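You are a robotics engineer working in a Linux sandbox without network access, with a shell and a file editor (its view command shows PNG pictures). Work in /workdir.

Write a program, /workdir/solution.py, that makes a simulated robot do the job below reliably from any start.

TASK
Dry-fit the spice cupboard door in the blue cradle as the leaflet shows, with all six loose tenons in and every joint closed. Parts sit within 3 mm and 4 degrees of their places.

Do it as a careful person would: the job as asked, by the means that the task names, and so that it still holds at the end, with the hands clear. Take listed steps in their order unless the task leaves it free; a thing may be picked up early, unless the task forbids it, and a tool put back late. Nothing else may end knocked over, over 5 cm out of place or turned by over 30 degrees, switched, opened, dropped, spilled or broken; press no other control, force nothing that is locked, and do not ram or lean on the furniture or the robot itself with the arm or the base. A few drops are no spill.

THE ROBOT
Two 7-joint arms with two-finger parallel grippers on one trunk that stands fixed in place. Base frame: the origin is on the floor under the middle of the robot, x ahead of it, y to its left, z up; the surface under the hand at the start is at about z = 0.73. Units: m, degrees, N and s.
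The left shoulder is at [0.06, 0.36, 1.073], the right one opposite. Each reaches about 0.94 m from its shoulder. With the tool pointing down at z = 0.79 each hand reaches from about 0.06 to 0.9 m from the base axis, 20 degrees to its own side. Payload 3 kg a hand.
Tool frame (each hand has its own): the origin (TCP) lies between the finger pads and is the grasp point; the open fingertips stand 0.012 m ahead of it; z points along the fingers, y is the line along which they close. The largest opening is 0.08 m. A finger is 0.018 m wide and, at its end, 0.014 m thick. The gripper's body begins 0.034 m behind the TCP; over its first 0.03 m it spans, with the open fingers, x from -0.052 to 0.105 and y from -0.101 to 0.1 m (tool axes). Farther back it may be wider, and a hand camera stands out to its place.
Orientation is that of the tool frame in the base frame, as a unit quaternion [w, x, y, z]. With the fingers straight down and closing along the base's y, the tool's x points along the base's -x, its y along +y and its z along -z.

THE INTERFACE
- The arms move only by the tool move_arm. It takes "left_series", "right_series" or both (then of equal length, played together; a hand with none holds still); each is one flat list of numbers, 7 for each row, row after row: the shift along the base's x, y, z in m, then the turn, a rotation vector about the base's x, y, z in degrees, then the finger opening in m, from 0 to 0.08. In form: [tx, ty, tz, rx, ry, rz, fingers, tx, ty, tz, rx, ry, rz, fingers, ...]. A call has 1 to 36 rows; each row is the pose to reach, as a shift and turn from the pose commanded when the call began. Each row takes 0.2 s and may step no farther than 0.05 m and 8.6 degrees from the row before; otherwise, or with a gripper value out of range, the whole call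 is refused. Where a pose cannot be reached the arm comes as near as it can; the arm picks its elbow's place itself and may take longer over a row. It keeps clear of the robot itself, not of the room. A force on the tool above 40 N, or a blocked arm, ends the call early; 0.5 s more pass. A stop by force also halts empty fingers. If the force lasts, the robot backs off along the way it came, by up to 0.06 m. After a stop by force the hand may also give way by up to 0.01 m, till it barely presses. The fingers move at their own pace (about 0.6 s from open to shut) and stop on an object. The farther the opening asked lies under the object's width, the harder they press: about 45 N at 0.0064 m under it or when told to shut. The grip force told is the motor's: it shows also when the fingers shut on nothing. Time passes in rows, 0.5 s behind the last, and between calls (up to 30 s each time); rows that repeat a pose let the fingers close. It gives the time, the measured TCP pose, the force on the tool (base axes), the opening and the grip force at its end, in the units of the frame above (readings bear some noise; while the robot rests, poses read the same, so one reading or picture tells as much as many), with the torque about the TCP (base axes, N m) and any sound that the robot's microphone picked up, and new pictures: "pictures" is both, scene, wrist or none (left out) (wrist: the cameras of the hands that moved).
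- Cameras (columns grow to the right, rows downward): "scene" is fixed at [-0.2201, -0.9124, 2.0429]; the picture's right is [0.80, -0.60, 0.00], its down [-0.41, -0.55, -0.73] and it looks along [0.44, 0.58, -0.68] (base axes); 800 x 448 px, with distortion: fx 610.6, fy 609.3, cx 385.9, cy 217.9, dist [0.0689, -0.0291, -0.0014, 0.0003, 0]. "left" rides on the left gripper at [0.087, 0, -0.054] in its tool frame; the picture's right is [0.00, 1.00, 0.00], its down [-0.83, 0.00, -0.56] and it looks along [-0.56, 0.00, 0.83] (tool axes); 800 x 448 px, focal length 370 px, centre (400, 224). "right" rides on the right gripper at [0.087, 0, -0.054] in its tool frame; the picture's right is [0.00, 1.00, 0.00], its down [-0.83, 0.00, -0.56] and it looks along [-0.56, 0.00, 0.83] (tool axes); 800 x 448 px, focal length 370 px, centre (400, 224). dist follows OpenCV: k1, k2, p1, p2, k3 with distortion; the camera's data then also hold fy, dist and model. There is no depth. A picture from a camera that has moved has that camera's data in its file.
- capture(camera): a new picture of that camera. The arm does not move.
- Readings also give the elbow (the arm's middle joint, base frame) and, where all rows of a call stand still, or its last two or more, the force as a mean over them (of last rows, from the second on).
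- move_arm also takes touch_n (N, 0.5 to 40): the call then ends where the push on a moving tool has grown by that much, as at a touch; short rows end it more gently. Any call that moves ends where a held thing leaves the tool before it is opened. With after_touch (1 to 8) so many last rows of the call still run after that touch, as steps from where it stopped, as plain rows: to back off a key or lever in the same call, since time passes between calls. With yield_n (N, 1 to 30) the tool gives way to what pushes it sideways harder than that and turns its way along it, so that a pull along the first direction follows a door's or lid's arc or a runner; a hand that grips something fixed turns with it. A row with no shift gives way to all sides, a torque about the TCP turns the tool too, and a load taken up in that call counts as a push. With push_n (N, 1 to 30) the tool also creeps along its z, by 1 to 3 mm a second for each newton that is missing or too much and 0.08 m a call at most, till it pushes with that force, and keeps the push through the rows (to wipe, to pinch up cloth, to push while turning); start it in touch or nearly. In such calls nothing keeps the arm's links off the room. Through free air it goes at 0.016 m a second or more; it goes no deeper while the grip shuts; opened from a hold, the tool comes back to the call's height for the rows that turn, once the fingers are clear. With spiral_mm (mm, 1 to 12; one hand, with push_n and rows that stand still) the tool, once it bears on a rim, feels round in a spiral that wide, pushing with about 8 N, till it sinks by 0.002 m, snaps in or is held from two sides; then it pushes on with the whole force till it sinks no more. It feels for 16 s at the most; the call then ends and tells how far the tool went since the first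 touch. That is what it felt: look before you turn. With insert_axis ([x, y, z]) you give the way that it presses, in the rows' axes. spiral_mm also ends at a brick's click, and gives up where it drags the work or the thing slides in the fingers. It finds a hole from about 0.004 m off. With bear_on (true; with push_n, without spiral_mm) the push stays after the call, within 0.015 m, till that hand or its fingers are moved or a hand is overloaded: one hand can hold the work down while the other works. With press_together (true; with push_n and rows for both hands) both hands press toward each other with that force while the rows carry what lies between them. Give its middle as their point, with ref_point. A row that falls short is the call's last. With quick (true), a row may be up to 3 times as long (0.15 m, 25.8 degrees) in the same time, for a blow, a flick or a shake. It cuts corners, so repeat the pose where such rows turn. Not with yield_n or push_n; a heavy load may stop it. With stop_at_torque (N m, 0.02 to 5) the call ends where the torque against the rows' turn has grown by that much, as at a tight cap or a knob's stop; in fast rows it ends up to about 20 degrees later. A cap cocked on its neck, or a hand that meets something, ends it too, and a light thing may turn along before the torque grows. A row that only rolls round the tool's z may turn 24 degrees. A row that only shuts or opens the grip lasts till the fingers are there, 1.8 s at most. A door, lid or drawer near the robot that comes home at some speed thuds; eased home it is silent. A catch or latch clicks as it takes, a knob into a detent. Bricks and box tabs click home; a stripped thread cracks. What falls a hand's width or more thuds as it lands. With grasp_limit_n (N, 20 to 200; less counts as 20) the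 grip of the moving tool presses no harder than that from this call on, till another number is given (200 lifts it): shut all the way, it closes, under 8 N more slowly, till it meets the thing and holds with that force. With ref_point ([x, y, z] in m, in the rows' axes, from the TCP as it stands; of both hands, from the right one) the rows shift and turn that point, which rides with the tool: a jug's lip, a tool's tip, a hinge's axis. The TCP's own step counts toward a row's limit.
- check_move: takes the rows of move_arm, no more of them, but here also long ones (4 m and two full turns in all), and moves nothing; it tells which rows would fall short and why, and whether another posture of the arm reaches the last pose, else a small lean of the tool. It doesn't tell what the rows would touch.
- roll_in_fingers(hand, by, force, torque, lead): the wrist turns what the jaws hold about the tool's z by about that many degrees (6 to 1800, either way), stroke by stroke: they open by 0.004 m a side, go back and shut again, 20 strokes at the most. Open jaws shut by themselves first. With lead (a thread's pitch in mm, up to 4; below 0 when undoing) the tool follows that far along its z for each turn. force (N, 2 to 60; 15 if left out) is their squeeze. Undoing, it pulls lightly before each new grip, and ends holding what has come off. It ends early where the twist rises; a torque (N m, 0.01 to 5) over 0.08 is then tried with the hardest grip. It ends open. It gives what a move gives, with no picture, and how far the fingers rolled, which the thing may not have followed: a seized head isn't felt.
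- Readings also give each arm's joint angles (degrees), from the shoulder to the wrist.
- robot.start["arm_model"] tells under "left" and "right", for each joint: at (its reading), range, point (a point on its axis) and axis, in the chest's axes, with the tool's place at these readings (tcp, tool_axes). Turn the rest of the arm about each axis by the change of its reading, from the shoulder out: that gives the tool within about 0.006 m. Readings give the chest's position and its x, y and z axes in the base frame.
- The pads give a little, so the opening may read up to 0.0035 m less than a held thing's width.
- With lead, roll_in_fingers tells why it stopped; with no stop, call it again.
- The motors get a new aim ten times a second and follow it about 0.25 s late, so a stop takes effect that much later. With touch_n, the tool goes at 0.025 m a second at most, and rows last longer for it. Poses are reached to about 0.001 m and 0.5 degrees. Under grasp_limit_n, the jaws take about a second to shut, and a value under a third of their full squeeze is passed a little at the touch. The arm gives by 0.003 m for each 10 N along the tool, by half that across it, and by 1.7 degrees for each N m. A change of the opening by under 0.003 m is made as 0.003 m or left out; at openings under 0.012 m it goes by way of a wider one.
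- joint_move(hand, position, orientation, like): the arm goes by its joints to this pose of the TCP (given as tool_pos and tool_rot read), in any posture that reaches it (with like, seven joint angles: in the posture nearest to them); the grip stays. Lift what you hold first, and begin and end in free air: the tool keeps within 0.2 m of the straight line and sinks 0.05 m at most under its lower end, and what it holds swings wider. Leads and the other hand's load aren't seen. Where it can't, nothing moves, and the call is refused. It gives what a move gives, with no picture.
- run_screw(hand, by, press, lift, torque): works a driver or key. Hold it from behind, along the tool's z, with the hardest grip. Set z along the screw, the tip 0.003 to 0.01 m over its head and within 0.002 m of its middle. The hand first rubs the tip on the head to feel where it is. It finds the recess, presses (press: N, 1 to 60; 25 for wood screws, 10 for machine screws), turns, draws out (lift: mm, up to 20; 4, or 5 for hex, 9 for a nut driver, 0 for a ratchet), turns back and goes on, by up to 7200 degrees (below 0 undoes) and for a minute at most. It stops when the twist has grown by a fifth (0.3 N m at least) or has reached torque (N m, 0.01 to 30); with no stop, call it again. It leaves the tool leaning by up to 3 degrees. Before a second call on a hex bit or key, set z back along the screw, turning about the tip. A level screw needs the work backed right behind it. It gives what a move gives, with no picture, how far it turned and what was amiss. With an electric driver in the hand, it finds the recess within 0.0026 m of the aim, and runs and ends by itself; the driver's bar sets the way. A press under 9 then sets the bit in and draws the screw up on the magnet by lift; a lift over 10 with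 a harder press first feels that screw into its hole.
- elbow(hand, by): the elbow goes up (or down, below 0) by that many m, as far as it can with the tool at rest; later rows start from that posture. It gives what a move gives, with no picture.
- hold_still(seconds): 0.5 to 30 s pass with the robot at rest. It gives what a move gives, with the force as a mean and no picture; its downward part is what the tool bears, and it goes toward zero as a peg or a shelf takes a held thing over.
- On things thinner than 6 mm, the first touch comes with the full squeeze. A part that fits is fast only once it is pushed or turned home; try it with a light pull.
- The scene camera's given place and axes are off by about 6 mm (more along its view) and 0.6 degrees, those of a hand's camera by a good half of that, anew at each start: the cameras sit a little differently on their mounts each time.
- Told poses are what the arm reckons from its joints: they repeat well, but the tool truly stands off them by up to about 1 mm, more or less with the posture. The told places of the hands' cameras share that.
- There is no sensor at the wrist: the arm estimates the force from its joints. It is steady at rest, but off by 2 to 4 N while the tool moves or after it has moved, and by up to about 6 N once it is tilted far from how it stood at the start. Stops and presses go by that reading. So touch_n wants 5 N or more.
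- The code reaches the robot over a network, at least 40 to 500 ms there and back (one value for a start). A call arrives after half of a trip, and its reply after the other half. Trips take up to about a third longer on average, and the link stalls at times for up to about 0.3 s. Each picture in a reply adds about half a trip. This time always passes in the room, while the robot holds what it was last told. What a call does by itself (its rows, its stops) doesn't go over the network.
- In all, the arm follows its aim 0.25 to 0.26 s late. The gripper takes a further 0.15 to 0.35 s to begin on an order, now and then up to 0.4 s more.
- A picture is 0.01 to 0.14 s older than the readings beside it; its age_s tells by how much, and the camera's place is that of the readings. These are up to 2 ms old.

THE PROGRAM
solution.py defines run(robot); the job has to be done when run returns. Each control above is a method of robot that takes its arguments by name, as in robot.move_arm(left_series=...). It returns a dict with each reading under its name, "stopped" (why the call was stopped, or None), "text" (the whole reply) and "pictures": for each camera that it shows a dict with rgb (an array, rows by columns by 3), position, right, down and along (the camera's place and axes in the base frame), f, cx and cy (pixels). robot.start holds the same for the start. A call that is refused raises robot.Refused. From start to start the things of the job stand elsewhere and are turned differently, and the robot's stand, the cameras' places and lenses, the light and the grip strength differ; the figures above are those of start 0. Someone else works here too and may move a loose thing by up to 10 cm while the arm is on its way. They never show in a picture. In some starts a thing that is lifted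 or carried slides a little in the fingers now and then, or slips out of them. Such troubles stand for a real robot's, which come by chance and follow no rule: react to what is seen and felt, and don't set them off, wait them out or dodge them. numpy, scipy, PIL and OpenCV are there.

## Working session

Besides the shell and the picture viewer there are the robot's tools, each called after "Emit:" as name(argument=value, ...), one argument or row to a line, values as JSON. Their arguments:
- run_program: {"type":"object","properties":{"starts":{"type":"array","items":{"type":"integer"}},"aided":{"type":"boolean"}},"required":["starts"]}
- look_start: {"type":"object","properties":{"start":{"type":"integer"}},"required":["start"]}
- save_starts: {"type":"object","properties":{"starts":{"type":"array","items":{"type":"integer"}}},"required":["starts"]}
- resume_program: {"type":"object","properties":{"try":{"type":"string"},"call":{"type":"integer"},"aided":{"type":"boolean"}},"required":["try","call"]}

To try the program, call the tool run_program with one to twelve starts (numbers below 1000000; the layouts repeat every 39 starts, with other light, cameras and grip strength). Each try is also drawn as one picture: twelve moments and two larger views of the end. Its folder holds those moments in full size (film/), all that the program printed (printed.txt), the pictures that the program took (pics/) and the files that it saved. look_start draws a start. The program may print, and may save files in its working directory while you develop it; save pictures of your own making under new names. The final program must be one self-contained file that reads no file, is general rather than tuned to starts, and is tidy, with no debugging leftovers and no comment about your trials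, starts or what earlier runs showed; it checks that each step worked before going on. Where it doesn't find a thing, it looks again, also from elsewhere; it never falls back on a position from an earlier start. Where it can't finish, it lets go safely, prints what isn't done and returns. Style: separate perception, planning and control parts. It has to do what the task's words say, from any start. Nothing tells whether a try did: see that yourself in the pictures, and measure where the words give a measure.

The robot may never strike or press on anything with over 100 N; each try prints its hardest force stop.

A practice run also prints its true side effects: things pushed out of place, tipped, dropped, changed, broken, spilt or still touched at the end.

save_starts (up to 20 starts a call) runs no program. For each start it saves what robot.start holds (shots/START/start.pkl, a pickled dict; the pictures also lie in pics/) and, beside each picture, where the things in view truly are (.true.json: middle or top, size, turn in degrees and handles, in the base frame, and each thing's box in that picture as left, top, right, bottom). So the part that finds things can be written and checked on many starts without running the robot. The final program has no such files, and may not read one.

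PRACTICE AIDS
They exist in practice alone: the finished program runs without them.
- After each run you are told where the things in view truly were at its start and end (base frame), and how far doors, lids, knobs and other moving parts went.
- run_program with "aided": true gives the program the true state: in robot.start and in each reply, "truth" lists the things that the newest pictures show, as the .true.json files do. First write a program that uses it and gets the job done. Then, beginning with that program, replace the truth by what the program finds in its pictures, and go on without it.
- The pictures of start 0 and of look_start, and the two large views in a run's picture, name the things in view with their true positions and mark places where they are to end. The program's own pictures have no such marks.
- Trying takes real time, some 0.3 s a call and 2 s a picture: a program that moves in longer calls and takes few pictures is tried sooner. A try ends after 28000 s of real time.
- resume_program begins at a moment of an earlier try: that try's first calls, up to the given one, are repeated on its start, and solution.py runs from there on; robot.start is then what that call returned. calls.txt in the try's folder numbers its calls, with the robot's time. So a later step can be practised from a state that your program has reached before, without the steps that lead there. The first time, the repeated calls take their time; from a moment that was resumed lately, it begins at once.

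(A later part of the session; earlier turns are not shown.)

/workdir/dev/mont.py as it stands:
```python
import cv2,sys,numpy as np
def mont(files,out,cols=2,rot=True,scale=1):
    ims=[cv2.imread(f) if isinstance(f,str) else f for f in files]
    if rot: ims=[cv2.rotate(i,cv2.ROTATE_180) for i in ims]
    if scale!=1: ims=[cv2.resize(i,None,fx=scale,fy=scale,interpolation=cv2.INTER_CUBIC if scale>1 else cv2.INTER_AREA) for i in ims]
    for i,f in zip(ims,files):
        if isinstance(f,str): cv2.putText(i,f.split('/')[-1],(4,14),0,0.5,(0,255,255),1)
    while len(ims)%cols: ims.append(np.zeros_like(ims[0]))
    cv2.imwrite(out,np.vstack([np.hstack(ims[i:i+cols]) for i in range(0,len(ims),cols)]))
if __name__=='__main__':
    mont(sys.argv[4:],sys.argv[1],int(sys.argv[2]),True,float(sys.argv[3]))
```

```bash
cd /workdir && cat src/e_plan.py
```

```text
# =============================================================================
# Planning
# =============================================================================

HANDS = {"left": 1, "right": -1}
HOVER = 0.025
CAMERA_MOUNT = np.array([0.087, 0, -0.054])
DOWN = np.diag([-1.0, 1.0, -1.0])


def tool_pose(position, yaw=0.0, pitch=0.0, roll=0.0):
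    """A tool pose; with all angles zero the fingers point down and close along y."""
    return Pose(position, turn(Z, yaw) @ turn(Y, pitch) @ turn(X, roll) @ DOWN)


def looking_at(target, distance, azimuth, slant):
    """The tool pose from which the hand camera looks at a target, toward `azimuth` and `slant` off the vertical."""
    tool = tool_pose((0, 0, 0), azimuth, min(49 - slant, max(34 - slant, 0)))
    eye = target - distance * (turn(Z, azimuth) @ turn(Y, -slant) @ -Z)
    return tool.shifted(eye - tool(CAMERA_MOUNT))


def parking_pose(hand):
    """Where a hand waits while the other works, in the base frame."""
    return tool_pose((0.34, 0.5 * HANDS[hand], 1.12), -45 * HANDS[hand])


class Reach:
    """A simple model of how far one arm can stretch and twist, in the base frame."""

    def __init__(self, start, hand):
        model = start["arm_model"][hand]
        points, tcp = np.array(model["point"]), np.array(model["tcp"])
        self.hand, self.side = hand, HANDS[hand]
        self.shoulder = points[0] + start["chest position"]
        self.upper_arm = np.linalg.norm(points[3] - points[0])
        self.forearm = np.linalg.norm(points[4] - points[3])
        self.hand_length = abs((tcp - points[4]) @ model["axis"][6])
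        self.wrist_offset = np.linalg.norm(np.cross(tcp - points[4], model["axis"][6]))
        self.twist_middle, self.twist_span = np.mean(model["range"][6]), np.ptp(model["range"][6]) / 2

    def strain(self, positions, axes):
        """A cost for each of several tool poses; infinite for those out of reach."""
        x, z = axes[..., 0], axes[..., 2]
        hub = positions - self.hand_length * z - self.shoulder
        forearm = hub
        for _ in range(2):
            outward = unit(forearm - (forearm * z).sum(-1, keepdims=True) * z)
            wrist = hub - self.wrist_offset * outward
            span, ahead = np.linalg.norm(wrist, axis=-1, keepdims=True), unit(wrist)
            along = (self.upper_arm ** 2 - self.forearm ** 2 + span ** 2) / (2 * span)
            rise = np.sqrt(np.maximum(self.upper_arm ** 2 - along ** 2, 0))
            forearm = wrist - along * ahead - rise * unit(Z - ahead[..., 2:] * ahead)
        spare = self.upper_arm + self.forearm - span[..., 0]
        twist = self.side * np.arctan2((np.cross(outward, x) * z).sum(-1), -(outward * x).sum(-1)) / DEG
        twist_spare = self.twist_span - np.abs((twist - self.twist_middle + 180) % 360 - 180)
        other = parking_pose("right" if self.hand == "left" else "left").t
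        possible = ((spare > 0.014) & (span[..., 0] > 0.24) & (twist_spare > 15)
                    & ((unit(forearm) * z).sum(-1) < np.cos(27 * DEG))
                    & (np.linalg.norm((hub + self.shoulder - other)[..., :2], axis=-1) > 0.28))
        return np.where(possible, np.maximum(0.05 - spare, 0) * 60 + np.maximum(60 - twist_spare, 0) / 30, np.inf)

    def angles(self, pose):
        """Yaw, pitch and roll of a tool pose, the yaw wound as the last joint has it."""
        yaw, pitch, roll = Rotation.from_matrix(pose.R @ DOWN).as_euler("ZYX", degrees=True)
        dx, dy, _ = pose.t - self.hand_length * pose.R[:, 2] - self.shoulder
        middle = np.arctan2(dy, dx) / DEG + self.side * self.twist_middle
        return np.array([(yaw - middle + 180) % 360 - 180 + middle, pitch, roll])

    def line(self, start, end, fractions):
        """Tool poses at these fractions of the way from one pose to another."""
        a, b = self.angles(start), self.angles(end)
        return [tool_pose(start.t + (end.t - start.t) * s, *(a + (b - a) * s)) for s in fractions]


class Boxes:
    """A set of turned boxes, made from pairs of a pose and the boxes that stand at it."""

    def __init__(self, *groups):
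        self.centres = np.concatenate([pose(boxes.mean(1)) for pose, boxes in groups])
        self.axes = np.concatenate([np.tile(pose.R.T, (len(boxes), 1, 1)) for pose, boxes in groups])
        self.halves = np.concatenate([(boxes[:, 1] - boxes[:, 0]) / 2 for _, boxes in groups])

    def clearance(self, other):
        """A lower bound of the distance to another set; negative if the two overlap."""
        mine, theirs = np.broadcast_arrays(self.axes[:, None], other.axes[None])
        crossed = np.cross(mine[:, :, :, None], theirs[:, :, None]).reshape(*mine.shape[:2], 9, 3)
        tests = np.concatenate([mine, theirs, unit(crossed + 1e-9)], axis=2).swapaxes(-1, -2)
        apart = np.abs((self.centres[:, None] - other.centres)[:, :, None] @ tests)
        extent = self.halves[:, None, None] @ np.abs(mine @ tests) + other.halves[:, None] @ np.abs(theirs @ tests)
        return (apart - extent).max(-1).min()


def bounds(kind):
    return np.array([[-SIZES[kind] / 2, SIZES[kind] / 2]])


def hand_boxes(closed, opened):
    """The hand with a margin around it, its fingers anywhere between two openings."""
    hand = Shape().solid((-24, 24), (-106, 106), (-54, -29)).solid((-35, 35), (-106, 106), (-110, -48))
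    hand.solid((64, 114), (-18, 18), (-110, -49)).solid((-60, 64), (-22, 22), (-110, -47))
    hand.solid((-55, 55), (-55, 55), (-170, -100)).solid((-110, 110), (-110, 110), (-290, -160))
    inner, outer = closed / MM / 2 + 1, opened / MM / 2
    for side in (-1, 1):
        hand.solid((-10, 10), (side * inner, side * (outer + 17)), (-10, 13))
        hand.solid((-13, 13), (side * inner, side * (outer + 31)), (-34, -8))
    return hand.boxes


TABLE = Shape().solid((-600, 600), (-800, 800), (-50, -BOARD_THICKNESS))
SCREWDRIVERS = Shape().solid((165, 240), (-380, -160), (-10, 225))
LEAFLET, LEAFLET_LEAN = Shape().solid((0, 100), (-290, 290), (0, 305)), Pose(R=turn(Y, 28))
ROAMING = 0.1
"""How far someone may have moved a part that stands free."""


def obstacles(scene, parts, roaming=0.0):
    widening = np.array([[-1, -1, 0], [1, 1, 0]]) * roaming
    return Boxes(*[(Pose(), shape.boxes) for shape in (TABLE, SCREWDRIVERS, SHAPES["kit"])],
                 (scene.leaflet @ LEAFLET_LEAN, LEAFLET.boxes),
                 *[(part.pose, bounds(part.kind) + widening * (part.play is STANDING)) for part in parts])


class Grasp:
    """A way to hold a standing part near its top: by its faces or, turned by 90, by its edges.

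    `pose` is the tool's in the part's frame. With `lean` the hand comes in askew, to
    keep off something beside the part, and tips the part on its edge as the fingers shut.
    """

    def __init__(self, kind, facing, tilt, offset, lean):
        size, by_edges = SIZES[kind], facing % 180 != 0
        fingertip = 12 * np.cos(tilt * DEG) + 9 * abs(np.sin(tilt * DEG))
        self.pose = tool_pose((offset * MM, 0, size[2] / 2 + fingertip * MM - GRIP_DEPTHS[kind]), facing, tilt)
        edge = Pose(size / 2 * (0, -np.sign(lean), -1))
        self.approach = edge @ Pose(R=turn(X, lean)) @ edge.inv @ self.pose
        self.width = size[0] if by_edges else size[1]
        self.release = self.width + 0.012
        self.extras = (0.03,) if lean else (0.022, 0.014, 0.008)
        self.cost = (tilt / 15) ** 2 + abs(offset) / 15 + 6 * by_edges + abs(lean) / 2
        self.play = spread((0.4, 0.8, 0.5), (1, 0.3, 0.3)) if by_edges else spread((0.8, 0.4, 0.5), (0.3, 1, 0.3))

    def held(self, before):
        """The part's pose in the tool frame once the fingers, in shutting, have centred and squared it."""
        if self.approach.step_to(self.pose).round(6).any():
            return self.pose.inv
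        off = before @ self.pose
        return Pose(off.t * (1, 0, 1), rotation(rotvec_of(off.R) * Y)) @ self.pose.inv


def grasps_for(kind):
    offsets = (0, -25, 25) if kind == "panel" else (0, -20, 20, -40, 40) if "stile" in kind else (0,)
    leans = (0, -10, 10) if "stile" in kind else (0,)
    facings = (0, 180, 90, 270) if kind in RAILS else (0, 180)
    grasps = [Grasp(kind, *choice) for choice in itertools.product(facings, range(-30, 31, 10), offsets, leans)]
    return [grasp for grasp in grasps
            if Boxes((grasp.pose, hand_boxes(grasp.width, grasp.width))).clearance(Boxes((Pose(), bounds(kind)))) > 0]


GRASPS = {kind: grasps_for(kind) for kind in SIZES}


def touching(spot, attitude):
    """The tool pose in which the lowest part of the shut fingertips rests on a spot."""
    corner = np.clip(-attitude[2, 0] / 0.1, -1, 1)
    return Pose(spot - attitude @ (9 * corner, 0, 12) * MM, attitude)


def search_pattern(count):
    """Level offsets that start at none and spread outward evenly."""
    return [turn(Z, 137.5 * rank + 40 * count) @ X * 0.6 * MM * np.sqrt(rank) for rank in range(count)]


class Seat:
    """Where a part belongs.

    `depth` is how far above its place it meets its guides, `force` how hard it may be pressed,
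    and `probe` how far past their rim it is aimed to feel whether it goes in.
    """

    def __init__(self, name, kind, pose, depth=0.0, guides=(), force=8.0, probe=0.0065):
        self.name, self.kind, self.pose = name, kind, pose
        self.depth, self.guides, self.force, self.probe = depth, guides, force, probe
        self.part = None

    def guiding_parts(self):
        """The parts that this one goes into, and those that they stand in."""
        return [part for guide in self.guides for part in (guide.part, *guide.guiding_parts())]

    def aim(self):
        """The seat's pose, shifted and turned to suit its guides as they stand."""
        if not self.guides:
            return self.pose
        meant, actual = [], []
        for guide in self.guides:
            nearest = np.clip(guide.pose.inv(self.pose.t + Z), *bounds(guide.kind)[0])
            meant.append(guide.pose(nearest))
            actual.append(guide.part.pose(nearest))
        meant, shifts = np.array(meant), np.array(actual) - meant
        slope = np.polyfit(meant[:, 1], shifts[:, 0], 1)[0] if len(meant) > 1 else 0
        return Pose(self.pose.t + shifts.mean(0) * (1, 1, 0), turn(Z, -slope / DEG) @ self.pose.R)


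def leaflet_steps():
    """The seats of the door, step by step as the leaflet has them."""
    sides = ("left", "middle", "right")
    bottom = Seat("bottom stile", "bottom stile", standing("bottom stile", 0, 0, 12), 0.024)
    lower = [Seat(f"lower {side} tenon", "tenon", standing("tenon", 0, y, 36), 0.021, [bottom], 32)
             for side, y in zip(sides, JOINTS)]
    rails = [Seat(f"{side} rail", kind, standing(kind, 0, y, 57, yaw), 0.019, [bottom], 20)
             for side, y, kind, yaw in zip(sides, JOINTS, ("end rail", "twin rail", "end rail"), (-90, 90, 90))]
    panels = [Seat(f"{side} panel", "panel", standing("panel", 0, y / 2, 49), 0.133, pair)
              for side, y, pair in zip(sides[::2], JOINTS[::2], (rails[:2], rails[1:]))]
    upper = [Seat(f"upper {side} tenon", "tenon", standing("tenon", 0, y, 161), 0.021, [rail], 32)
             for side, y, rail in zip(sides, JOINTS, rails)]
    top = Seat("top stile", "top stile", standing("top stile", 0, 0, 182), 0.019, upper, 28, 0.011)
    return [[bottom], lower, rails, panels, upper, [top]]


class Transfer:
    """One hand takes one part to one seat; `flip` turns a symmetric part end for end on the way."""

    def __init__(self, part, seat, hand, grasp, flip, opening, cost):
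        self.part, self.seat, self.hand, self.grasp = part, seat, hand, grasp
        self.flip, self.opening, self.cost = flip, opening, cost


class Planner:
    """Chooses transfers and ways that are in reach and touch nothing."""

    def __init__(self, scene, reaches, calibrations):
        self.scene, self.reaches, self.calibrations = scene, reaches, calibrations

    def strain(self, hand, poses, rise=0.0):
        """The arm's strain at kit poses, or as far above them, whichever is worse."""
        kit = self.calibrations[hand].kit
        positions, axes = kit([pose.t for pose in poses]), kit.R @ [pose.R for pose in poses]
        return np.maximum(*[self.reaches[hand].strain(positions + Z * lift, axes) for lift in (0, rise)])

    def direct(self, part, seat, without=()):
        """The cheapest single transfer of a part to a seat, or None."""
        grasps = GRASPS[part.kind]
        flips = [upright(0, 0, 0, yaw) for yaw in ((0,) if part.kind == "end rail" else (0, 180))]
        choices = []
        for hand, flip in itertools.product(HANDS, flips):
            costs = (self.strain(hand, [part.pose @ grasp.approach for grasp in grasps], 0.06)
                     + self.strain(hand, [seat.pose @ flip @ grasp.pose for grasp in grasps], seat.depth + HOVER))
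            choices += [(cost + grasp.cost, hand, grasp, flip) for cost, grasp in zip(costs, grasps) if cost < np.inf]
        around = obstacles(self.scene, [other for other in self.scene.parts if other not in (part, *without)])
        for cost, hand, grasp, flip in sorted(choices, key=lambda choice: choice[0]):
            if Boxes((seat.pose @ flip @ grasp.pose, hand_boxes(grasp.width, grasp.release))).clearance(around) < 0:
                continue
            for opening in grasp.width + np.array(grasp.extras):
                if Boxes((part.pose @ grasp.approach, hand_boxes(grasp.width, opening))).clearance(around) > 0:
                    return Transfer(part, seat, hand, grasp, flip, opening, cost)
        return None

    def free_spots(self, part, near, loose):
        """Places on the board where a part can stand out of the way, nearest first."""
        others = [other for other in self.scene.parts if other is not part]
        around = obstacles(self.scene, others)
        footprint = bounds(part.kind) + np.array([[-20, -20, 1], [20, 20, 0]]) * MM
        work = np.array([other.pose.t[:2] for other in loose if other is not part]
                        + [(0, joint * MM) for joint in JOINTS])
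        spots = np.array(list(itertools.product(range(-220, 101, 20), range(-420, 421, 30))))
        for x, y in spots[np.argsort(np.linalg.norm(spots * MM - near[:2], axis=1))]:
            if part.kind != "tenon" and np.linalg.norm(work - (x * MM, y * MM), axis=1).min() < 0.1:
                continue
            for yaw in (90, -90, 0, 180)[::1 if part.kind == "end rail" else 2]:
                pose = standing(part.kind, x, y, 0, yaw)
                if Boxes((pose, footprint)).clearance(around) > 0:
                    yield Seat("a free spot", part.kind, pose)

    def detour(self, part, spots, helps):
        """A transfer of a part to one of the spots after which `helps()` is true, or None."""
        home = part.pose
        for spot in itertools.islice(spots, 150):
            part.pose = spot.pose
            helpful = helps()
            part.pose = home
            transfer = helpful and self.direct(part, spot)
            if transfer:
                return transfer
        return None

    def next_transfer(self, seats, loose):
        """The next thing to do for these empty seats: fill one, or make that possible."""
        pairs = [(part, seat) for seat in seats for part in loose if part.kind == seat.kind]
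        if seats[0].kind in RAILS and pairs:
            first = min((part for part, _ in pairs), key=lambda part: np.abs(part.pose.t[:2] / (1, 2.5)).max())
            rounds = [[pair for pair in pairs if pair[0] is first], pairs]
        else:
            rounds = [[pair for pair in pairs if pair[1] is seats[0]], pairs]
        for pairs in rounds:
            transfers = list(filter(None, (self.direct(*pair) for pair in pairs)))
            if transfers:
                return min(transfers, key=lambda transfer: transfer.cost)
            for part, seat in pairs:
                transfer = self.clear_way(part, seat, loose) or self.bring_nearer(part, seat, seats, loose)
                if transfer:
                    return transfer
        return None

    def clear_way(self, part, seat, loose):
        """A transfer that takes away a rail which stands in the hand's way, or None."""
        rails = [rail for rail in loose if rail.kind in RAILS and rail is not part]
        for count in (1, 2, 3):
            for blocking in itertools.combinations(rails, count):
                if self.direct(part, seat, blocking):
                    rail, rest = blocking[0], blocking[1:]
                    spots = self.free_spots(rail, rail.pose.t + (-0.15, 0.15, 0), loose)
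                    transfer = self.detour(rail, spots, lambda: self.direct(part, seat, rest))
                    if transfer:
                        return transfer
        return None

    def bring_nearer(self, part, seat, seats, loose):
        """A transfer that stands a part where it can be taken anew for its seat, or None."""
        def easy():
            onward = self.direct(part, seat)
            return onward and onward.cost < 5

        if part.kind == "panel":
            spots = [Seat("the other opening", "panel", other.pose, other.depth, other.guides)
                     for other in seats if other is not seat]
        else:
            spots = self.free_spots(part, np.array([-0.19, (part.pose.t[1] + seat.pose.t[1]) / 2]), loose)
        return self.detour(part, spots, easy)

    def pressing(self, spot):
        """The hand and the tool's attitude with which to press on a spot in the open."""
        attitudes = [tool_pose(spot, yaw, pitch) for yaw in range(0, 360, 45) for pitch in (0, -10, 10, -20, 20)]
        costs = {(hand, i): strain + (180 - pose.lean) / 5 for hand in HANDS
                 for i, (pose, strain) in enumerate(zip(attitudes, self.strain(hand, attitudes, 0.05)))}
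        hand, i = min(costs, key=costs.get)
        return hand, attitudes[i].R

    def watching(self, hand, spot):
        """A pose from which a hand sees the door's face at a spot, well away from the hand that works there."""
        poses = [looking_at(spot, 0.36, -HANDS[hand] * azimuth, 64) for azimuth in (35, 45, 55, 65)]
        too_near = [self.calibrations[hand].kit(pose.t)[0] < 0.33 for pose in poses]
        return poses[np.argmin(self.strain(hand, poses) + 0.5 * np.arange(len(poses)) + 5 * np.array(too_near))]

    def way(self, hand, start, goal, opening, load=None):
        """Waypoints from one kit pose to another: up, across at the lowest clear height, and down."""
        around = obstacles(self.scene, [part for part in self.scene.parts if not part.holder], ROAMING)
        carried = [(Pose(), hand_boxes(0, opening))]
        if load:
            carried.append((load.pose, bounds(load.kind) - np.array([Z, 0 * Z]) * GRIP_DEPTHS[load.kind] / 3))
        kit = self.calibrations[hand].kit
        height = max(start.t[2], goal.t[2])
        while True:
            ends = [pose.shifted(Z * (height - pose.t[2])) for pose in (start, goal)]
            poses = [kit.inv @ pose for pose in self.reaches[hand].line(kit @ ends[0], kit @ ends[1], np.linspace(0, 1, 25))]
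            room = min(Boxes(*[(pose @ place, boxes) for place, boxes in carried]).clearance(around) for pose in poses)
            if room > 0.018 or height > 0.42:
                return [*ends, goal]
            height += 0.015
```

```bash
cd /workdir && cat src/f_arm.py
```

```text
# =============================================================================
# Control
# =============================================================================

class Mishap(Exception):
    """Something went otherwise than planned; the step is looked at and tried anew."""


class Impasse(Exception):
    """The job can't be finished."""


STIFFNESS = 1800
"""Newtons per metre that the aim lies under a tool which bears on something."""
SPLAY = 0.22
"""How far such a tool is driven away from the shoulder, for each length that it gives way upward."""
FULLY_OPEN = 0.08


def eased(strides):
    """Fractions of a way that is so many full strides long, with short steps at both ends."""
    count = int(np.ceil(strides)) + (2 if strides > 0.4 else 0)
    ramp = np.minimum(np.arange(count), np.arange(count)[::-1]) if count else np.zeros(1)
    steps = np.minimum((ramp + 1) / 3, 1)
    return np.cumsum(steps) / steps.sum()


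class Arm:
    """Moves one arm to poses in the kit frame.

    `aim` is the pose last commanded, in the base frame; `frame` maps kit poses to such poses.
    """

    def __init__(self, robot, hand):
        self.robot, self.hand = robot, hand
        self.reading = robot.start
        self.reach = Reach(robot.start, hand)
        self.calibration = Calibration(self.told.inv @ camera_pose(robot.start["pictures"][hand]))
        self.aim, self.frame = self.told, self.calibration.kit
        self.opening = FULLY_OPEN
        self.parked, self.view = False, None

    @property
    def told(self):
        w, *xyz = self.reading[self.hand + "_tool_rot"]
        return Pose(self.reading[self.hand + "_tool_pos"], Rotation.from_quat([*xyz, w]).as_matrix())

    @property
    def tool(self):
        return self.frame.inv @ self.told

    @property
    def gap(self):
        return self.reading[self.hand + "_finger_gap"]

    @property
    def force(self):
        return np.array(self.reading[self.hand + "_contact_force"])

    def play(self, poses, **options):
        """Command a row for each of these base-frame poses."""
        self.parked = False
        for first in range(0, len(poses), 24):
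            rows = poses[first:first + 24]
            series = [float(value) for pose in rows
                      for value in (*(pose.t - self.aim.t), *rotvec_of(pose.R @ self.aim.R.T) / DEG, self.opening)]
            self.reading = self.robot.move_arm(**{self.hand + "_series": series}, **options)
            self.aim = self.told if self.reading["stopped"] else rows[-1]
            if self.reading["stopped"]:
                raise Mishap(f"the {self.hand} arm was stopped: {self.reading['stopped']}")

    def rows(self, goals, stride):
        """Rows that lead by way of these poses, easing in and out of each."""
        corners, rows = [self.aim] + [self.frame @ goal for goal in goals], []
        for start, end in zip(corners, corners[1:]):
            turned = np.abs(self.reach.angles(end) - self.reach.angles(start)).sum()
            strides = max(np.linalg.norm(end.t - start.t) / stride, turned / 7)
            if strides > 0.05 or end is corners[-1]:
                rows += self.reach.line(start, end, eased(strides))
        return rows

    def move(self, *goals, stride=0.02):
        """Go through free air by way of these poses, and make sure that the last is reached."""
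        for _ in range(2):
            self.play(self.rows(goals, stride))
            error = self.aim.step_to(self.told)
            if np.all(np.abs(error) < spread(2, 1.5)):
                self.aim = self.aim.nudged(0.3 * error)
                return
            self.aim, goals = self.told, goals[-1:]
            if np.linalg.norm(self.force) > 9:
                raise Mishap(f"the {self.hand} hand has met something")
        raise Mishap(f"the {self.hand} hand doesn't get to its place")

    def push(self, pose, *levels, contact=-np.inf):
        """Aim at these heights above a pose, one after the other, whether or not the tool can follow.

        `contact` is the height at which it is expected to bear on something. Returns the height at which it ends.
        """
        goal, rows = self.frame @ pose, []
        inward = unit((self.reach.shoulder - goal.t) * (1, 1, 0))
        at = (self.frame.inv @ self.aim).t[2] - pose.t[2]
        for level in levels:
            count = int(np.ceil(abs(level - at) / (0.005 if level < at else 0.012))) or 1
            rows += [goal.shifted(Z * height + inward * SPLAY * max(contact - height, 0))
                     for height in np.linspace(at, level, count + 1)[1:]]
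            at = level
        self.play(rows)
        return self.tool.t[2] - pose.t[2]

    def bear_down(self, pose, force, enough=-0.004):
        """Lower the tool to a pose and on, till it presses with a force or is low enough; then ease off.

        Returns its height above the pose.
        """
        idle, level, height = self.force[2], -0.003, 0.001
        for _ in range(8):
            height = self.push(pose, level, contact=height)
            missing = force - max(self.force[2] - idle, (height - level) * STIFFNESS * 0.7)
            if missing < 3 or height < enough:
                break
            level -= min(missing / (1.25 * STIFFNESS), 0.009)
        self.push(pose, height - 0.5 * MM, contact=height)
        return height

    def grip(self, opening):
        self.opening = opening
        self.play([self.aim])

    def look(self):
        self.play([self.aim], pictures="wrist")
        earlier = self.view
        self.view = View(self.reading["pictures"][self.hand], self.hand, self.told, self.gap, self.calibration)
        if earlier:
            self.view.follow(earlier)
        return self.view

    def park(self):
        if not self.parked:
            self.frame = self.calibration.kit
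            self.move(self.tool.shifted(Z * max(0.3 - self.tool.t[2], 0)),
                      self.frame.inv @ parking_pose(self.hand), stride=0.048)
            self.parked = True
```

```bash
cd /workdir && cat src/g_job.py
```

```text
SURVEY = [((-0.24, 0.08, 0.38), 0, 0), ((-0.05, 0.20, 0.32), 0, -10), ((-0.08, 0.10, 0.30), 75, 0),
          ((-0.18, 0.22, 0.32), -10, 25), ((-0.06, 0.36, 0.32), -90, 0), ((-0.10, 0.12, 0.30), -150, 0)]
"""Tool places, yaws and pitches from which the left hand looks over the kit; the right one mirrors them."""
CRADLE_PLAY = spread((1.2, 0.9, 0.2), (3, 0.1, 0.4))
HOME = 1.5 * MM
"""How far a part may stand above its place and still count as home."""
LOOKOUTS = [(0.38, 0.08, 1.17), (0.55, 0.0, 1.17), (0.45, 0.3, 1.17)]


class Job:
    """Builds the door, checking each move by sight and feel."""

    def __init__(self, robot):
        self.arms = {hand: Arm(robot, hand) for hand in HANDS}
        self.scene = Scene()
        self.planner = Planner(self.scene, {hand: arm.reach for hand, arm in self.arms.items()},
                               {hand: arm.calibration for hand, arm in self.arms.items()})
        self.steps = leaflet_steps()
        self.seats = [seat for step in self.steps for seat in step]

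    @property
    def loose(self):
        return [part for part in self.scene.parts if all(seat.part is not part for seat in self.seats)]

    def other(self, arm):
        return next(other for other in self.arms.values() if other is not arm)

    def take_arm(self, hand):
        """One arm works at a time; the other waits aside."""
        self.other(self.arms[hand]).park()
        return self.arms[hand]

    def travel(self, arm, goal, load=None):
        arm.frame = arm.calibration.kit
        way = self.planner.way(arm.hand, arm.tool, goal, max(arm.opening, arm.gap), load)
        arm.move(*way, stride=0.035 if load else 0.048)

    # ---- looking ----

    def locate_kit(self):
        arm, views = self.take_arm("left"), []
        for place in LOOKOUTS:
            arm.move(arm.tool.shifted(Z * max(0.33 - arm.tool.t[2], 0)), arm.frame.inv @ tool_pose(place), stride=0.048)
            views.append(arm.look())
            kit = find_kit(views)
            if kit is not None:
                return kit
        raise Impasse("the kit with the blue cradle isn't in sight")

    def tour(self, hand):
        """Pictures of one hand's side of the board from all around."""
        arm, side, views = self.take_arm(hand), HANDS[hand], []
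        for (x, y, z), yaw, pitch in SURVEY:
            pose = tool_pose((x, side * y, z), side * yaw, pitch)
            if self.planner.strain(hand, [pose])[0] < np.inf:
                self.travel(arm, pose)
                views.append(arm.look())
        return views

    def survey(self):
        """Find the kit, calibrate both hand cameras on it and find the parts that stand loose."""
        kit, views = self.locate_kit(), []
        for hand, arm in self.arms.items():
            arm.calibration.start_from(kit)
            own = self.tour(hand)
            if not self.scene.calibrate(own).confirms:
                raise Impasse(f"the {hand} camera's pictures don't match the kit")
            kit = arm.calibration.kit
            views += own
        self.scene.leaflet = find_leaflet(views) or self.scene.leaflet
        for part in [part for part in self.scene.parts if "stile" in part.kind]:
            if self.scene.weigh(part, views).share < 0.75:
                self.scene.lose(part)
        self.scene.search(views)

    def search(self):
        """Look over the board, with one hand and then the other, for the parts that are missing."""
        views = []
        for hand in sorted(HANDS, key=lambda hand: self.arms[hand].parked):
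            if self.scene.missing:
                views += self.tour(hand)
                for view in views:
                    self.scene.locate(view)
                self.scene.search(views)

    def observe(self, arm):
        """Look, and bring the scene and the arm's own frame up to date."""
        view = arm.look()
        evidence = self.scene.observe(view)
        arm.frame = view.frame
        bottom = self.seats[0]
        if bottom.part:
            bottom.part.pose = bottom.pose.nudged(np.clip(bottom.pose.step_to(bottom.part.pose), -CRADLE_PLAY, CRADLE_PLAY))
        return view, evidence

    # ---- taking ----

    def sight(self, arm, part):
        """Make sure that a part about to be taken stands where it is thought to."""
        part.unsettle()
        view, evidence = self.observe(arm)
        if evidence[part].denies or (part.kind not in RACKED and not evidence[part].confirms):
            self.scene.lose(part)
            self.scene.search([view], part.pose.t)
            raise Mishap(f"the {part.kind} isn't where it was")

    def pick(self, arm, transfer):
        part, grasp = transfer.part, transfer.grasp

        def above(height):
            return (part.pose @ grasp.approach).shifted(Z * height)

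        arm.opening = transfer.opening
        self.travel(arm, above(0.045))
        self.sight(arm, part)
        arm.move(above(0.035), above(0))
        if part.kind not in RACKED:
            self.sight(arm, part)
            arm.move(above(0))
        arm.grip(0)
        if not -0.004 < arm.gap - grasp.width < 0.0015:
            arm.grip(transfer.opening)
            self.scene.lose(part)
            raise Mishap(f"the fingers didn't close on the {part.kind}")
        out = part.pose.R[:, 2]
        part.put(grasp.held(arm.tool.inv @ part.pose), grasp.play, arm)
        arm.move(arm.tool.shifted(out * 0.035), stride=0.012)

    # ---- placing ----

    def insert(self, arm, transfer):
        """Bring the held part to its seat and into its guides; returns the tool's pose with the part home."""
        part, seat = transfer.part, transfer.seat

        def home(lift=0.0):
            return (seat.aim() @ transfer.flip @ part.pose.inv).shifted(Z * lift)

        self.travel(arm, home(seat.depth + HOVER), part)
        self.check_hold(arm, part, seat)
        for offset in search_pattern(16):
            arm.move(home(seat.depth + 0.015), home(seat.depth + 0.005), stride=0.012)
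            self.check_hold(arm, part, seat)
            pose, clear, under = home().shifted(offset), seat.depth + 0.004, seat.depth - seat.probe
            if not seat.depth or arm.push(pose, clear, clear, under) < under + 0.003:
                return pose
            arm.push(pose, seat.depth + 0.015)
            for guide in seat.guiding_parts():
                guide.unsettle(0.5)
        raise Mishap(f"the {part.kind} doesn't go into its place")

    def check_hold(self, arm, part, seat):
        """See how a part lies in the hand over its seat; the other hand looks too at those that hide it."""
        self.observe(arm)
        if part.kind in ("panel", "top stile") and seat.depth:
            watcher = self.other(arm)
            if watcher.parked:
                self.travel(watcher, self.planner.watching(watcher.hand, seat.pose.t * (1, 1, 0) + Z * 0.22))
            self.observe(watcher)

    def place(self, arm, transfer):
        part, seat = transfer.part, transfer.seat
        home = self.insert(arm, transfer)
        if seat.depth > 0.05:
            arm.play(arm.rows([home.shifted(Z * 0.014)], 0.015))
        if part.kind == "tenon":
            arm.push(home, arm.push(home, 0.002) - MM)
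        else:
            arm.bear_down(home, min(seat.force, 15), enough=MM)
        arm.grip(transfer.grasp.release)
        part.put(seat.aim(), SEATED[part.kind] if seat.depth else STANDING)
        if seat in self.seats:
            seat.part = part
            self.drive_home(arm, seat, home)
        arm.opening = max(0.04, transfer.grasp.release)
        arm.move(home.shifted(Z * 0.055))
        for guide in seat.guiding_parts():
            guide.unsettle(0.5)
        self.observe(arm)

    def drive_home(self, arm, seat, tool):
        """Press a part that is in its guides home, harder and at other spots if it stays proud."""
        top = seat.part.pose.shifted(Z * SIZES[seat.kind][2] / 2)
        middle = top.inv(tool.t)[0]
        for along, force in ((0, seat.force), (1, seat.force * 1.15), (-1, seat.force * 1.15)):
            spot = top((middle + along * 0.006, 0, 0))
            if self.press(arm, seat, spot, tool.R, force) < HOME:
                return

    def press(self, arm, seat, spot, attitude, force):
        """Press on a spot with the shut fingers; returns how far it stays above its proper height."""
        touch = touching(spot, attitude)
        arm.move(touch.shifted(Z * 0.016))
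        if arm.opening:
            arm.grip(0)
        proud = arm.bear_down(touch, force)
        arm.move(touch.shifted(Z * 0.016))
        if proud < -0.003:
            raise Mishap(f"the {seat.name} isn't in its place")
        return proud

    def close_joints(self):
        """Press the top stile down over each rail; returns how far the worst joint stays open."""
        top, gaps = self.seats[-1], []
        for joint in (JOINTS[0], JOINTS[2], JOINTS[1]):
            spot = top.part.pose.t * (1, 0, 0) + (0, joint * MM, top.pose.t[2] + SIZES[top.kind][2] / 2)
            hand, attitude = self.planner.pressing(spot)
            arm = self.take_arm(hand)
            arm.opening = 0.04
            self.travel(arm, touching(spot, attitude).shifted(Z * 0.04))
            self.observe(arm)
            gaps.append(self.press(arm, top, spot, attitude, 30))
        return max(gaps)

    # ---- the job ----

    def recover(self, arm, transfer):
        """Get the hand clear after a mishap and find out where things are."""
        part = transfer.part
        if part.holder and arm.gap > transfer.grasp.width - 0.004:
            raise Impasse(f"the {part.kind} can't be put in")
        if part.holder:
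            self.scene.lose(part)
        arm.opening = FULLY_OPEN if part.holder else arm.opening
        arm.move(arm.tool.shifted(Z * 0.05))
        arm.opening = FULLY_OPEN
        self.take_arm(arm.hand)
        self.search()

    def fill(self, step):
        """Do one step of the leaflet."""
        for _ in range(len(step) + 8):
            seats = [seat for seat in step if seat.part is None]
            if not seats:
                return
            transfer = self.planner.next_transfer(seats, self.loose)
            if transfer is None:
                raise Impasse(f"there is no way to get the {seats[0].name} into place")
            arm = self.take_arm(transfer.hand)
            try:
                self.pick(arm, transfer)
                self.place(arm, transfer)
            except Mishap as mishap:
                print(mishap)
                self.recover(arm, transfer)
        raise Impasse(f"the {step[0].kind} step keeps going wrong")

    def inspect(self):
        for _ in range(3):
            if self.close_joints() < HOME:
                break
        arm = self.take_arm("left")
        for y in (0.1, -0.05):
            arm.opening = FULLY_OPEN
            self.travel(arm, tool_pose((-0.09, y, 0.27), 0, -20))
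            self.observe(arm)

    def build(self):
        self.survey()
        for step in self.steps:
            self.fill(step)
        self.inspect()

    def finish(self):
        for arm in self.arms.values():
            arm.park()


def run(robot):
    job = Job(robot)
    try:
        job.build()
        print("The door is dry-fitted in the cradle.")
    except (Impasse, Mishap) as reason:
        print(f"Stopped: {reason}.")
        print("Not done:", ", ".join(seat.name for seat in job.seats if seat.part is None))
    job.finish()
```

```bash
cd /workdir && cat dev/tail.py dev/load.py dev/show.py dev/brief.sh dev/plantest.py; ls runs; nproc; free -g
```

```text
# ---- development logging ----
import pickle, time, traceback
np.set_printoptions(precision=1, suppress=True, linewidth=200)
_LOG = {"calls": [], "looks": []}
_T0 = time.time()
_NAMES = {"bottom stile": "grooved stile", "top stile": "grooved stile", "end rail": "end rail", "twin rail": "twin groove rail",
          "tenon": "loose tenon", "panel": "painted door panel"}
def _out(*a):
    with open("log.txt", "a") as f: print("%3d" % len(_LOG["calls"]), *a, file=f)
def _strip(r):
    r = dict(r); r["pictures"] = {k: {a: b for a, b in v.items() if a != "rgb"} for k, v in r.get("pictures", {}).items()}
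    return r
_SEEN = []
def _track(r):
    for t in r.get("truth", []) if r.get("pictures") else []:
        if "centre" not in t or "tilt" not in t: continue
        c = np.array(t["centre"]); same = [s for s in _SEEN if s["name"] == t["name"]]
        if not any(np.linalg.norm(c - s["centre"]) < 0.004 and abs(s["tilt"] - t["tilt"]) < 4 for s in same):
            near = min(np.linalg.norm(c - r[h + "_tool_pos"]) for h in HANDS)
            if same and len(_LOG["calls"]) and near > 0.085 and _LOG.get("origin") is not None and np.linalg.norm((c - _LOG["origin"]) * (1, 0, 0)) > 0.004:
                _out("   truth new:", t["name"], (c - _LOG["origin"]) * 1000, t["yaw"], t["tilt"])
            _SEEN.append(t)
class _Robot:
    def __init__(self, robot):
        self._r, self.start, self.Refused, self.last = robot, robot.start, robot.Refused, robot.start
        _LOG["start"] = _strip(robot.start); _track(robot.start)
    def __getattr__(self, name):
        def call(**kw):
            r = self.last = getattr(self._r, name)(**kw)
            _LOG["calls"].append((name, kw, _strip(r)))
            _track(r)
            extra = r["text"].split("chest axes")[-1].split("\n", 1)[1:] 
            extra = [l for l in (extra[0].split("\n") if extra else []) if l and "truth" not in l and not l.startswith(("pictures", "picture"))]
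            if r.get("stopped") or extra or r.get("sound"): _out("   !!", r.get("stopped"), r.get("sound"), str(extra)[:400])
            return r
        return call
def _truth(robot, kind, pose, kit):
    T = [t for t in robot.last.get("truth", []) if t["name"] == _NAMES.get(kind)]
    if not T or _LOG.get("origin") is None: return ""
    p = pose.t + _LOG["origin"]
    t = min(T, key=lambda t: np.linalg.norm(np.array(t["centre"]) - p))
    d = (p - t["centre"]) * 1000
    return "" if np.linalg.norm(d) > 120 else " err%s yaw%+.0f tilt%d" % (d, (pose.yaw - t["yaw"] + 90) % 180 - 90, t["tilt"] % 180)
def _p(pose): return (pose.t.copy(), pose.R.copy())
def _wrap(cls, name):
    def deco(f):
        old = getattr(cls, name); setattr(cls, name, lambda *a, **k: f(old, *a, **k))
    return deco
@_wrap(Arm, "look")
def _(old, arm):
    v = old(arm); v.call = len(_LOG["calls"])
    for t in arm.robot.last.get("truth", []):
        if t["name"] == "door cradle": _LOG["origin"] = np.array([*t["centre"][:2], 0.739])
    return v
@_wrap(Job, "observe")
def _(old, job, arm, *a, **k):
    parts = list(job.scene.parts); before = {p: p.pose for p in parts}
    focus = [p for p in parts if p.holder or (not p.holder and np.any(p.doubt > 0.45 * p.play) and np.linalg.norm((p.pose.t - arm.tool.t)[:2]) < 0.05)]
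    state = lambda: [(p.kind, _p(p.pose), p.play.copy(), p.holder and (p.holder.hand, _p(p.holder.tool), _p(p.as_put)), p in focus, p.doubt.copy()) for p in parts]
    rec = {"before": state(), "hand": arm.hand, "mount": _p(arm.calibration.mount), "kit": _p(arm.calibration.kit)}
    view, ev = old(job, arm, *a, **k)
    rec.update(call=view.call, after=state(), arm_error=_p(view.arm_error), evidence=[(ev[p].points, ev[p].agreeing) if p in ev else None for p in parts]); _LOG["looks"].append(rec)
    s = "look %s tcp%s arm%s kit %d/%.2f" % (arm.hand[0], view.tool.t * 1000, view.arm_error.t * 1000, ev[job.scene.kit].points, ev[job.scene.kit].share)
    for p in dict.fromkeys(focus):
        if p not in ev or not ev[p].points: continue
        pose = p.place
        moved = (p.as_put if p.holder else before[p]).step_to(p.pose) / spread(1, 1)
        s += "\n        %s%s%s %d/%.2f at%s moved%s%s" % ("SLID " if p.holder and abs(moved[2]) > 1.5 else "", "HELD " if p.holder else "", p.kind, ev[p].points, ev[p].share, pose.t * 1000, moved, _truth(arm.robot, p.kind, pose, arm.calibration.kit))
    low = ["%s(%d,%d) %d/%.2f" % (p.kind, *(p.pose.t[:2] * 1000), e.points, e.share) for p, e in ev.items() if p not in focus and e.points >= 20 and e.share < 0.5]
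    _out(s + ("\n        low: " + ", ".join(low) if low else ""))
    return view, ev
@_wrap(Scene, "calibrate")
def _(old, scene, views):
    e = old(scene, views); c = views[0].calibration
    _out("calibrated", views[0].hand, len(views), "views %d/%.2f" % (e.points, e.share), "mount", c.told_mount.step_to(c.mount) / spread(1, 1), "kit", c.kit.t * 1000, rotvec_of(c.kit.R) / DEG,
         "arm mean", np.mean([v.arm_error.t for v in views], axis=0) * 1000, "sd", np.std([v.arm_error.t for v in views], axis=0) * 1000)
    return e
@_wrap(Scene, "search")
def _(old, scene, views, *a, **k):
    n = len(scene.parts); t = time.time(); old(scene, views, *a, **k)
    _out("search", "%.0fs" % (time.time() - t), [(p.kind, np.round(p.pose.t * 1000).tolist(), round(p.pose.yaw), round(p.pose.lean)) for p in scene.parts[n:]], "missing", scene.missing, "leaflet", scene.leaflet.t * 1000, round(scene.leaflet.yaw, 1))
@_wrap(Job, "pick")
def _(old, job, arm, t):
    e = Rotation.from_matrix(t.grasp.pose.R @ DOWN).as_euler("ZYX", degrees=True)
    _out("=== %s at %s -> %s %s by %s grasp %s %s open %.0f cost %.1f  clock %s real %.0f" % (t.part.kind, t.part.pose.t[:2] * 1000, t.seat.name, t.seat.pose.t[:2] * 1000, t.hand, e, t.grasp.pose.t * 1000, t.opening * 1000, t.cost, arm.robot.last["clock"], time.time() - _T0))
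    return old(job, arm, t)
@_wrap(Arm, "push")
def _(old, arm, pose, *levels, **k):
    r = old(arm, pose, *levels, **k); _out("   push %.1f -> %.1f off %s F%s" % (levels[-1] * 1000, r * 1000, (arm.tool.t - pose.t)[:2] * 1000, arm.reading[arm.hand + "_contact_force"]), "at", pose.t[:2] * 1000); return r
@_wrap(Job, "press")
def _(old, job, arm, seat, *a):
    r = old(job, arm, seat, *a); _out("PRESSED", seat.name, "proud %.1f" % (r * 1000)); return r
@_wrap(Arm, "grip")
def _(old, arm, opening):
    r = old(arm, opening); _out("   grip %.0f gap %.1f force %s" % (opening * 1000, arm.gap * 1000, arm.reading[arm.hand + "_finger_force"])); return r
@_wrap(Mishap, "__init__")
def _(old, self, *a):
    _out("MISHAP", *a); old(self, *a)
@_wrap(Job, "recover")
def _(old, job, arm, t):
    _out("NOTE recover", t.part.kind, "held" if t.part.holder else "", "tool", arm.tool.t * 1000, "gap %.1f" % (arm.gap * 1000), "clock", arm.robot.last["clock"])
    return old(job, arm, t)
@_wrap(Job, "fill")
def _(old, job, step):
    step = [s for s in step if all(g.part for g in s.guides)]
    try:
        if step: old(job, step)
    except Impasse as e:
        _out("NOTE impasse", e)
        if any(p.holder for p in job.scene.parts): raise
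@_wrap(Job, "inspect")
def _(old, job):
    if job.seats[-1].part: old(job)
_run = run
def run(robot):
    try:
        _run(_Robot(robot))
    except Exception:
        traceback.print_exc(); _out(traceback.format_exc())
    finally:
        _out("end real %.0f" % (time.time() - _T0)); pickle.dump(_LOG, open("log.pkl", "wb"))
import types,sys,pickle,json,time,glob
sys.path.insert(0,'/workdir/dev')
for _f in sorted(glob.glob('/workdir/src/*.py')): exec(compile(open(_f).read(),_f,'exec'))
np.set_printoptions(precision=2,suppress=True,linewidth=170)
KIND={'grooved stile':'stile','end rail':'end rail','twin groove rail':'twin rail','loose tenon':'tenon','painted door panel':'panel'}
def start_of(s): return pickle.load(open(f'/workdir/shots/{s}/start.pkl','rb'))
def truth_of(s):
    seen={}
    for c in ('scene','left','right'):
        for t in json.load(open(f'/workdir/shots/{s}/pics/000_{c}.true.json'))['things']: seen[(t['name'],tuple(t.get('centre',t.get('top',[]))))]=t
    T=list(seen.values()); top=[t for t in T if t['name']=='grooved stile' and t['tilt']>170][0]
    return np.array([top['centre'][0]+0.12,top['centre'][1],0.739]),T
def told_of(r,h):
    q=r[h+'_tool_rot']; return Pose(r[h+'_tool_pos'],Rotation.from_quat([*q[1:],q[0]]).as_matrix())
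def draw(view,bodies,scale=1):
    s=Samples(view,bodies); s.search(3); m,t=s.match(0.8)
    im=cv2.resize(np.clip(view.image[...,::-1],0,255).astype('u1'),None,fx=scale,fy=scale,interpolation=cv2.INTER_CUBIC)
    for p,mm,tt in zip(s.pixels,m,t):
        cv2.circle(im,tuple(int(round(((v+0.5)*scale-0.5)*16)) for v in p),12 if scale==1 else 18,(0,255,0) if tt>0.5 and abs(mm)<1 else (0,0,255),-1,cv2.LINE_AA,4)
    return im
from mont import mont
class Run:
    def __init__(s,name):
        s.dir=glob.glob(f'/workdir/runs/{name}*')[0]; s.log=pickle.load(open(s.dir+'/log.pkl','rb')); s.looks={l['call']:l for l in s.log['looks']}
        st=s.log['start']; s.cal={h:Calibration(told_of(st,h).inv@camera_pose(st['pictures'][h])) for h in HANDS}
        s.origin=s.log.get('origin')
        F=sorted([f for f in glob.glob(s.dir+'/pics/*.png') if '/000_' not in f],key=lambda f:int(f.split('/')[-1].split('_')[0])); s.files=dict(zip(s.picture_calls(),F))
        for l in s.log['looks']: s.cal[l['hand']].mount=Pose(*l['mount']); s.cal[l['hand']].kit=Pose(*l['kit'])
    def reply(s,n): return s.log['calls'][n-1][2]
    def picture_calls(s): return [i+1 for i,c in enumerate(s.log['calls']) if c[2]['pictures']]
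    def view(s,n):
        r=s.reply(n); (h,p),=r['pictures'].items(); p=dict(p,rgb=cv2.imread(s.files[n])[...,::-1])
        v=View(p,h,told_of(r,h),r[h+'_finger_gap'],s.cal[h]); v.call=n; return v
    def state(s,n,when='before'):
        l=s.looks[n]; v=s.view(n); sc=Scene(); sc.parts=[]; focus=[]
        s.cal[v.hand].mount=Pose(*l['mount']); s.cal[v.hand].kit=Pose(*l['kit'])
        for k,p,play,holder,f,*more in l[when]:
            b=Body(k,Pose(*p),play); sc.parts.append(b)
            if holder: b.holder=types.SimpleNamespace(hand=holder,tool=v.tool) if isinstance(holder,str) else types.SimpleNamespace(hand=holder[0],tool=Pose(*holder[1]))
            if holder and not isinstance(holder,str): b.as_put=Pose(*holder[2])
            if more: b.doubt=more[0]
            if f: focus.append(b)
        if when=='after': v.arm_error=Pose(*l['arm_error'])
        return v,sc,focus
def crop(v,sc,body,scale=3,size=(260,220)):
    im=draw(v,[sc.kit]+sc.parts,scale)
    c=v.pixels(v.to_camera(body).t[None])[0]; x0=int(np.clip(c[0]-size[0]/2,0,800-size[0])); y0=int(np.clip(c[1]-size[1]/2,0,448-size[1]))
    return im[y0*scale:(y0+size[1])*scale,x0*scale:(x0+size[0])*scale].copy()
import sys,glob,re
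d=glob.glob('/workdir/runs/%s*'%sys.argv[1])[0]; a,b=int(sys.argv[2]),int(sys.argv[3]); n=0
for l in open(d+'/log.txt'):
    m=re.match(r'\s{0,2}(\d+) ',l)
    if m: n=int(m.group(1))
    if a<=n<=b: print(re.sub(r' +',' ',l.rstrip())[:170])
for d in /workdir/runs/$1*; do echo "## $d"; grep -E "${2:-MISHAP|truth new|search|end real|Traceback|NOTE}" $d/log.txt | sed -E 's/ +/ /g' | cut -c1-${3:-170}; done
exec(open('/workdir/dev/load.py').read())
def layout(s):
    org,T=truth_of(s); st=start_of(s); sc=Scene(); sc.missing=[]
    for t in T:
        p=upright(*(np.array(t.get('centre',[0,0,0]))-org),t.get('yaw',0))
        if 'rail' in t['name']: sc.parts.append(Body(KIND[t['name']],p))
        if t['name']=='grooved stile' and t['tilt']<90: [b for b in sc.parts if b.kind=='bottom stile'][0].pose=p
    L=pickle.load(open('/workdir/dev/leaflets.pkl','rb'))[s]
    if 0<L[0][1]: sc.leaflet=Pose(*L)
    cal={h:Calibration(Pose()) for h in HANDS}
    for c in cal.values(): c.kit=Pose(org)
    return org,sc,Planner(sc,{h:Reach(st,h) for h in HANDS},cal)
def simulate(org,sc,pl):
    loose=list(sc.parts); out=[]; ok=True; extra=0
    for step in leaflet_steps():
        for n in range(10):
            seats=[x for x in step if x.part is None]
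            if not seats: break
            t=pl.next_transfer(seats,loose)
            if t is None: out.append('FAIL '+seats[0].name); return False,out,extra
            g=t.grasp.pose; e=Rotation.from_matrix(g.R@DOWN).as_euler('ZYX',degrees=True)
            tag=t.hand[0].upper()+('e' if t.grasp.width>0.03 else '')+('%+d'%round(e[1]) if abs(e[1])>1 else '')+('@%d'%round(g.t[0]*1000) if abs(g.t[0])>0.001 else '')+('~' if abs(t.grasp.approach.t[1])>1e-3 else '')+('n' if t.opening-t.grasp.width<0.02 else '')
            if t.seat in step: t.seat.part=t.part; loose.remove(t.part)
            else: tag='[%s %s>(%d,%d)]'%(tag,t.part.kind[:3],*(t.seat.pose.t[:2]*1000)); extra+=1
            t.part.pose=t.seat.pose; out.append(tag)
        else: out.append('LOOP'); return False,out,extra
        out.append('|')
    return True,out,extra
if __name__=='__main__':
  for s in map(int,sys.argv[1:]) if len(sys.argv)>1 else range(39):
    t0=time.time(); org,sc,pl=layout(s); ok,out,_=simulate(org,sc,pl)
    print(s,org[:2],' '.join(out),'%.0fs'%(time.time()-t0),flush=True)
003_start13
004_start0
005_start0
006_start19
007_start19
008_start19
009_start19
010_start58
011_start39
011_start45
011_start97
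012_start39
012_start97
013_start100
013_start101
013_start102
013_start103
013_start104
013_start105
013_start106
013_start107
2
               total        used        free      shared  buff/cache   available
Mem:               3           0           3           0           0           3
Swap:              0           0           0
```

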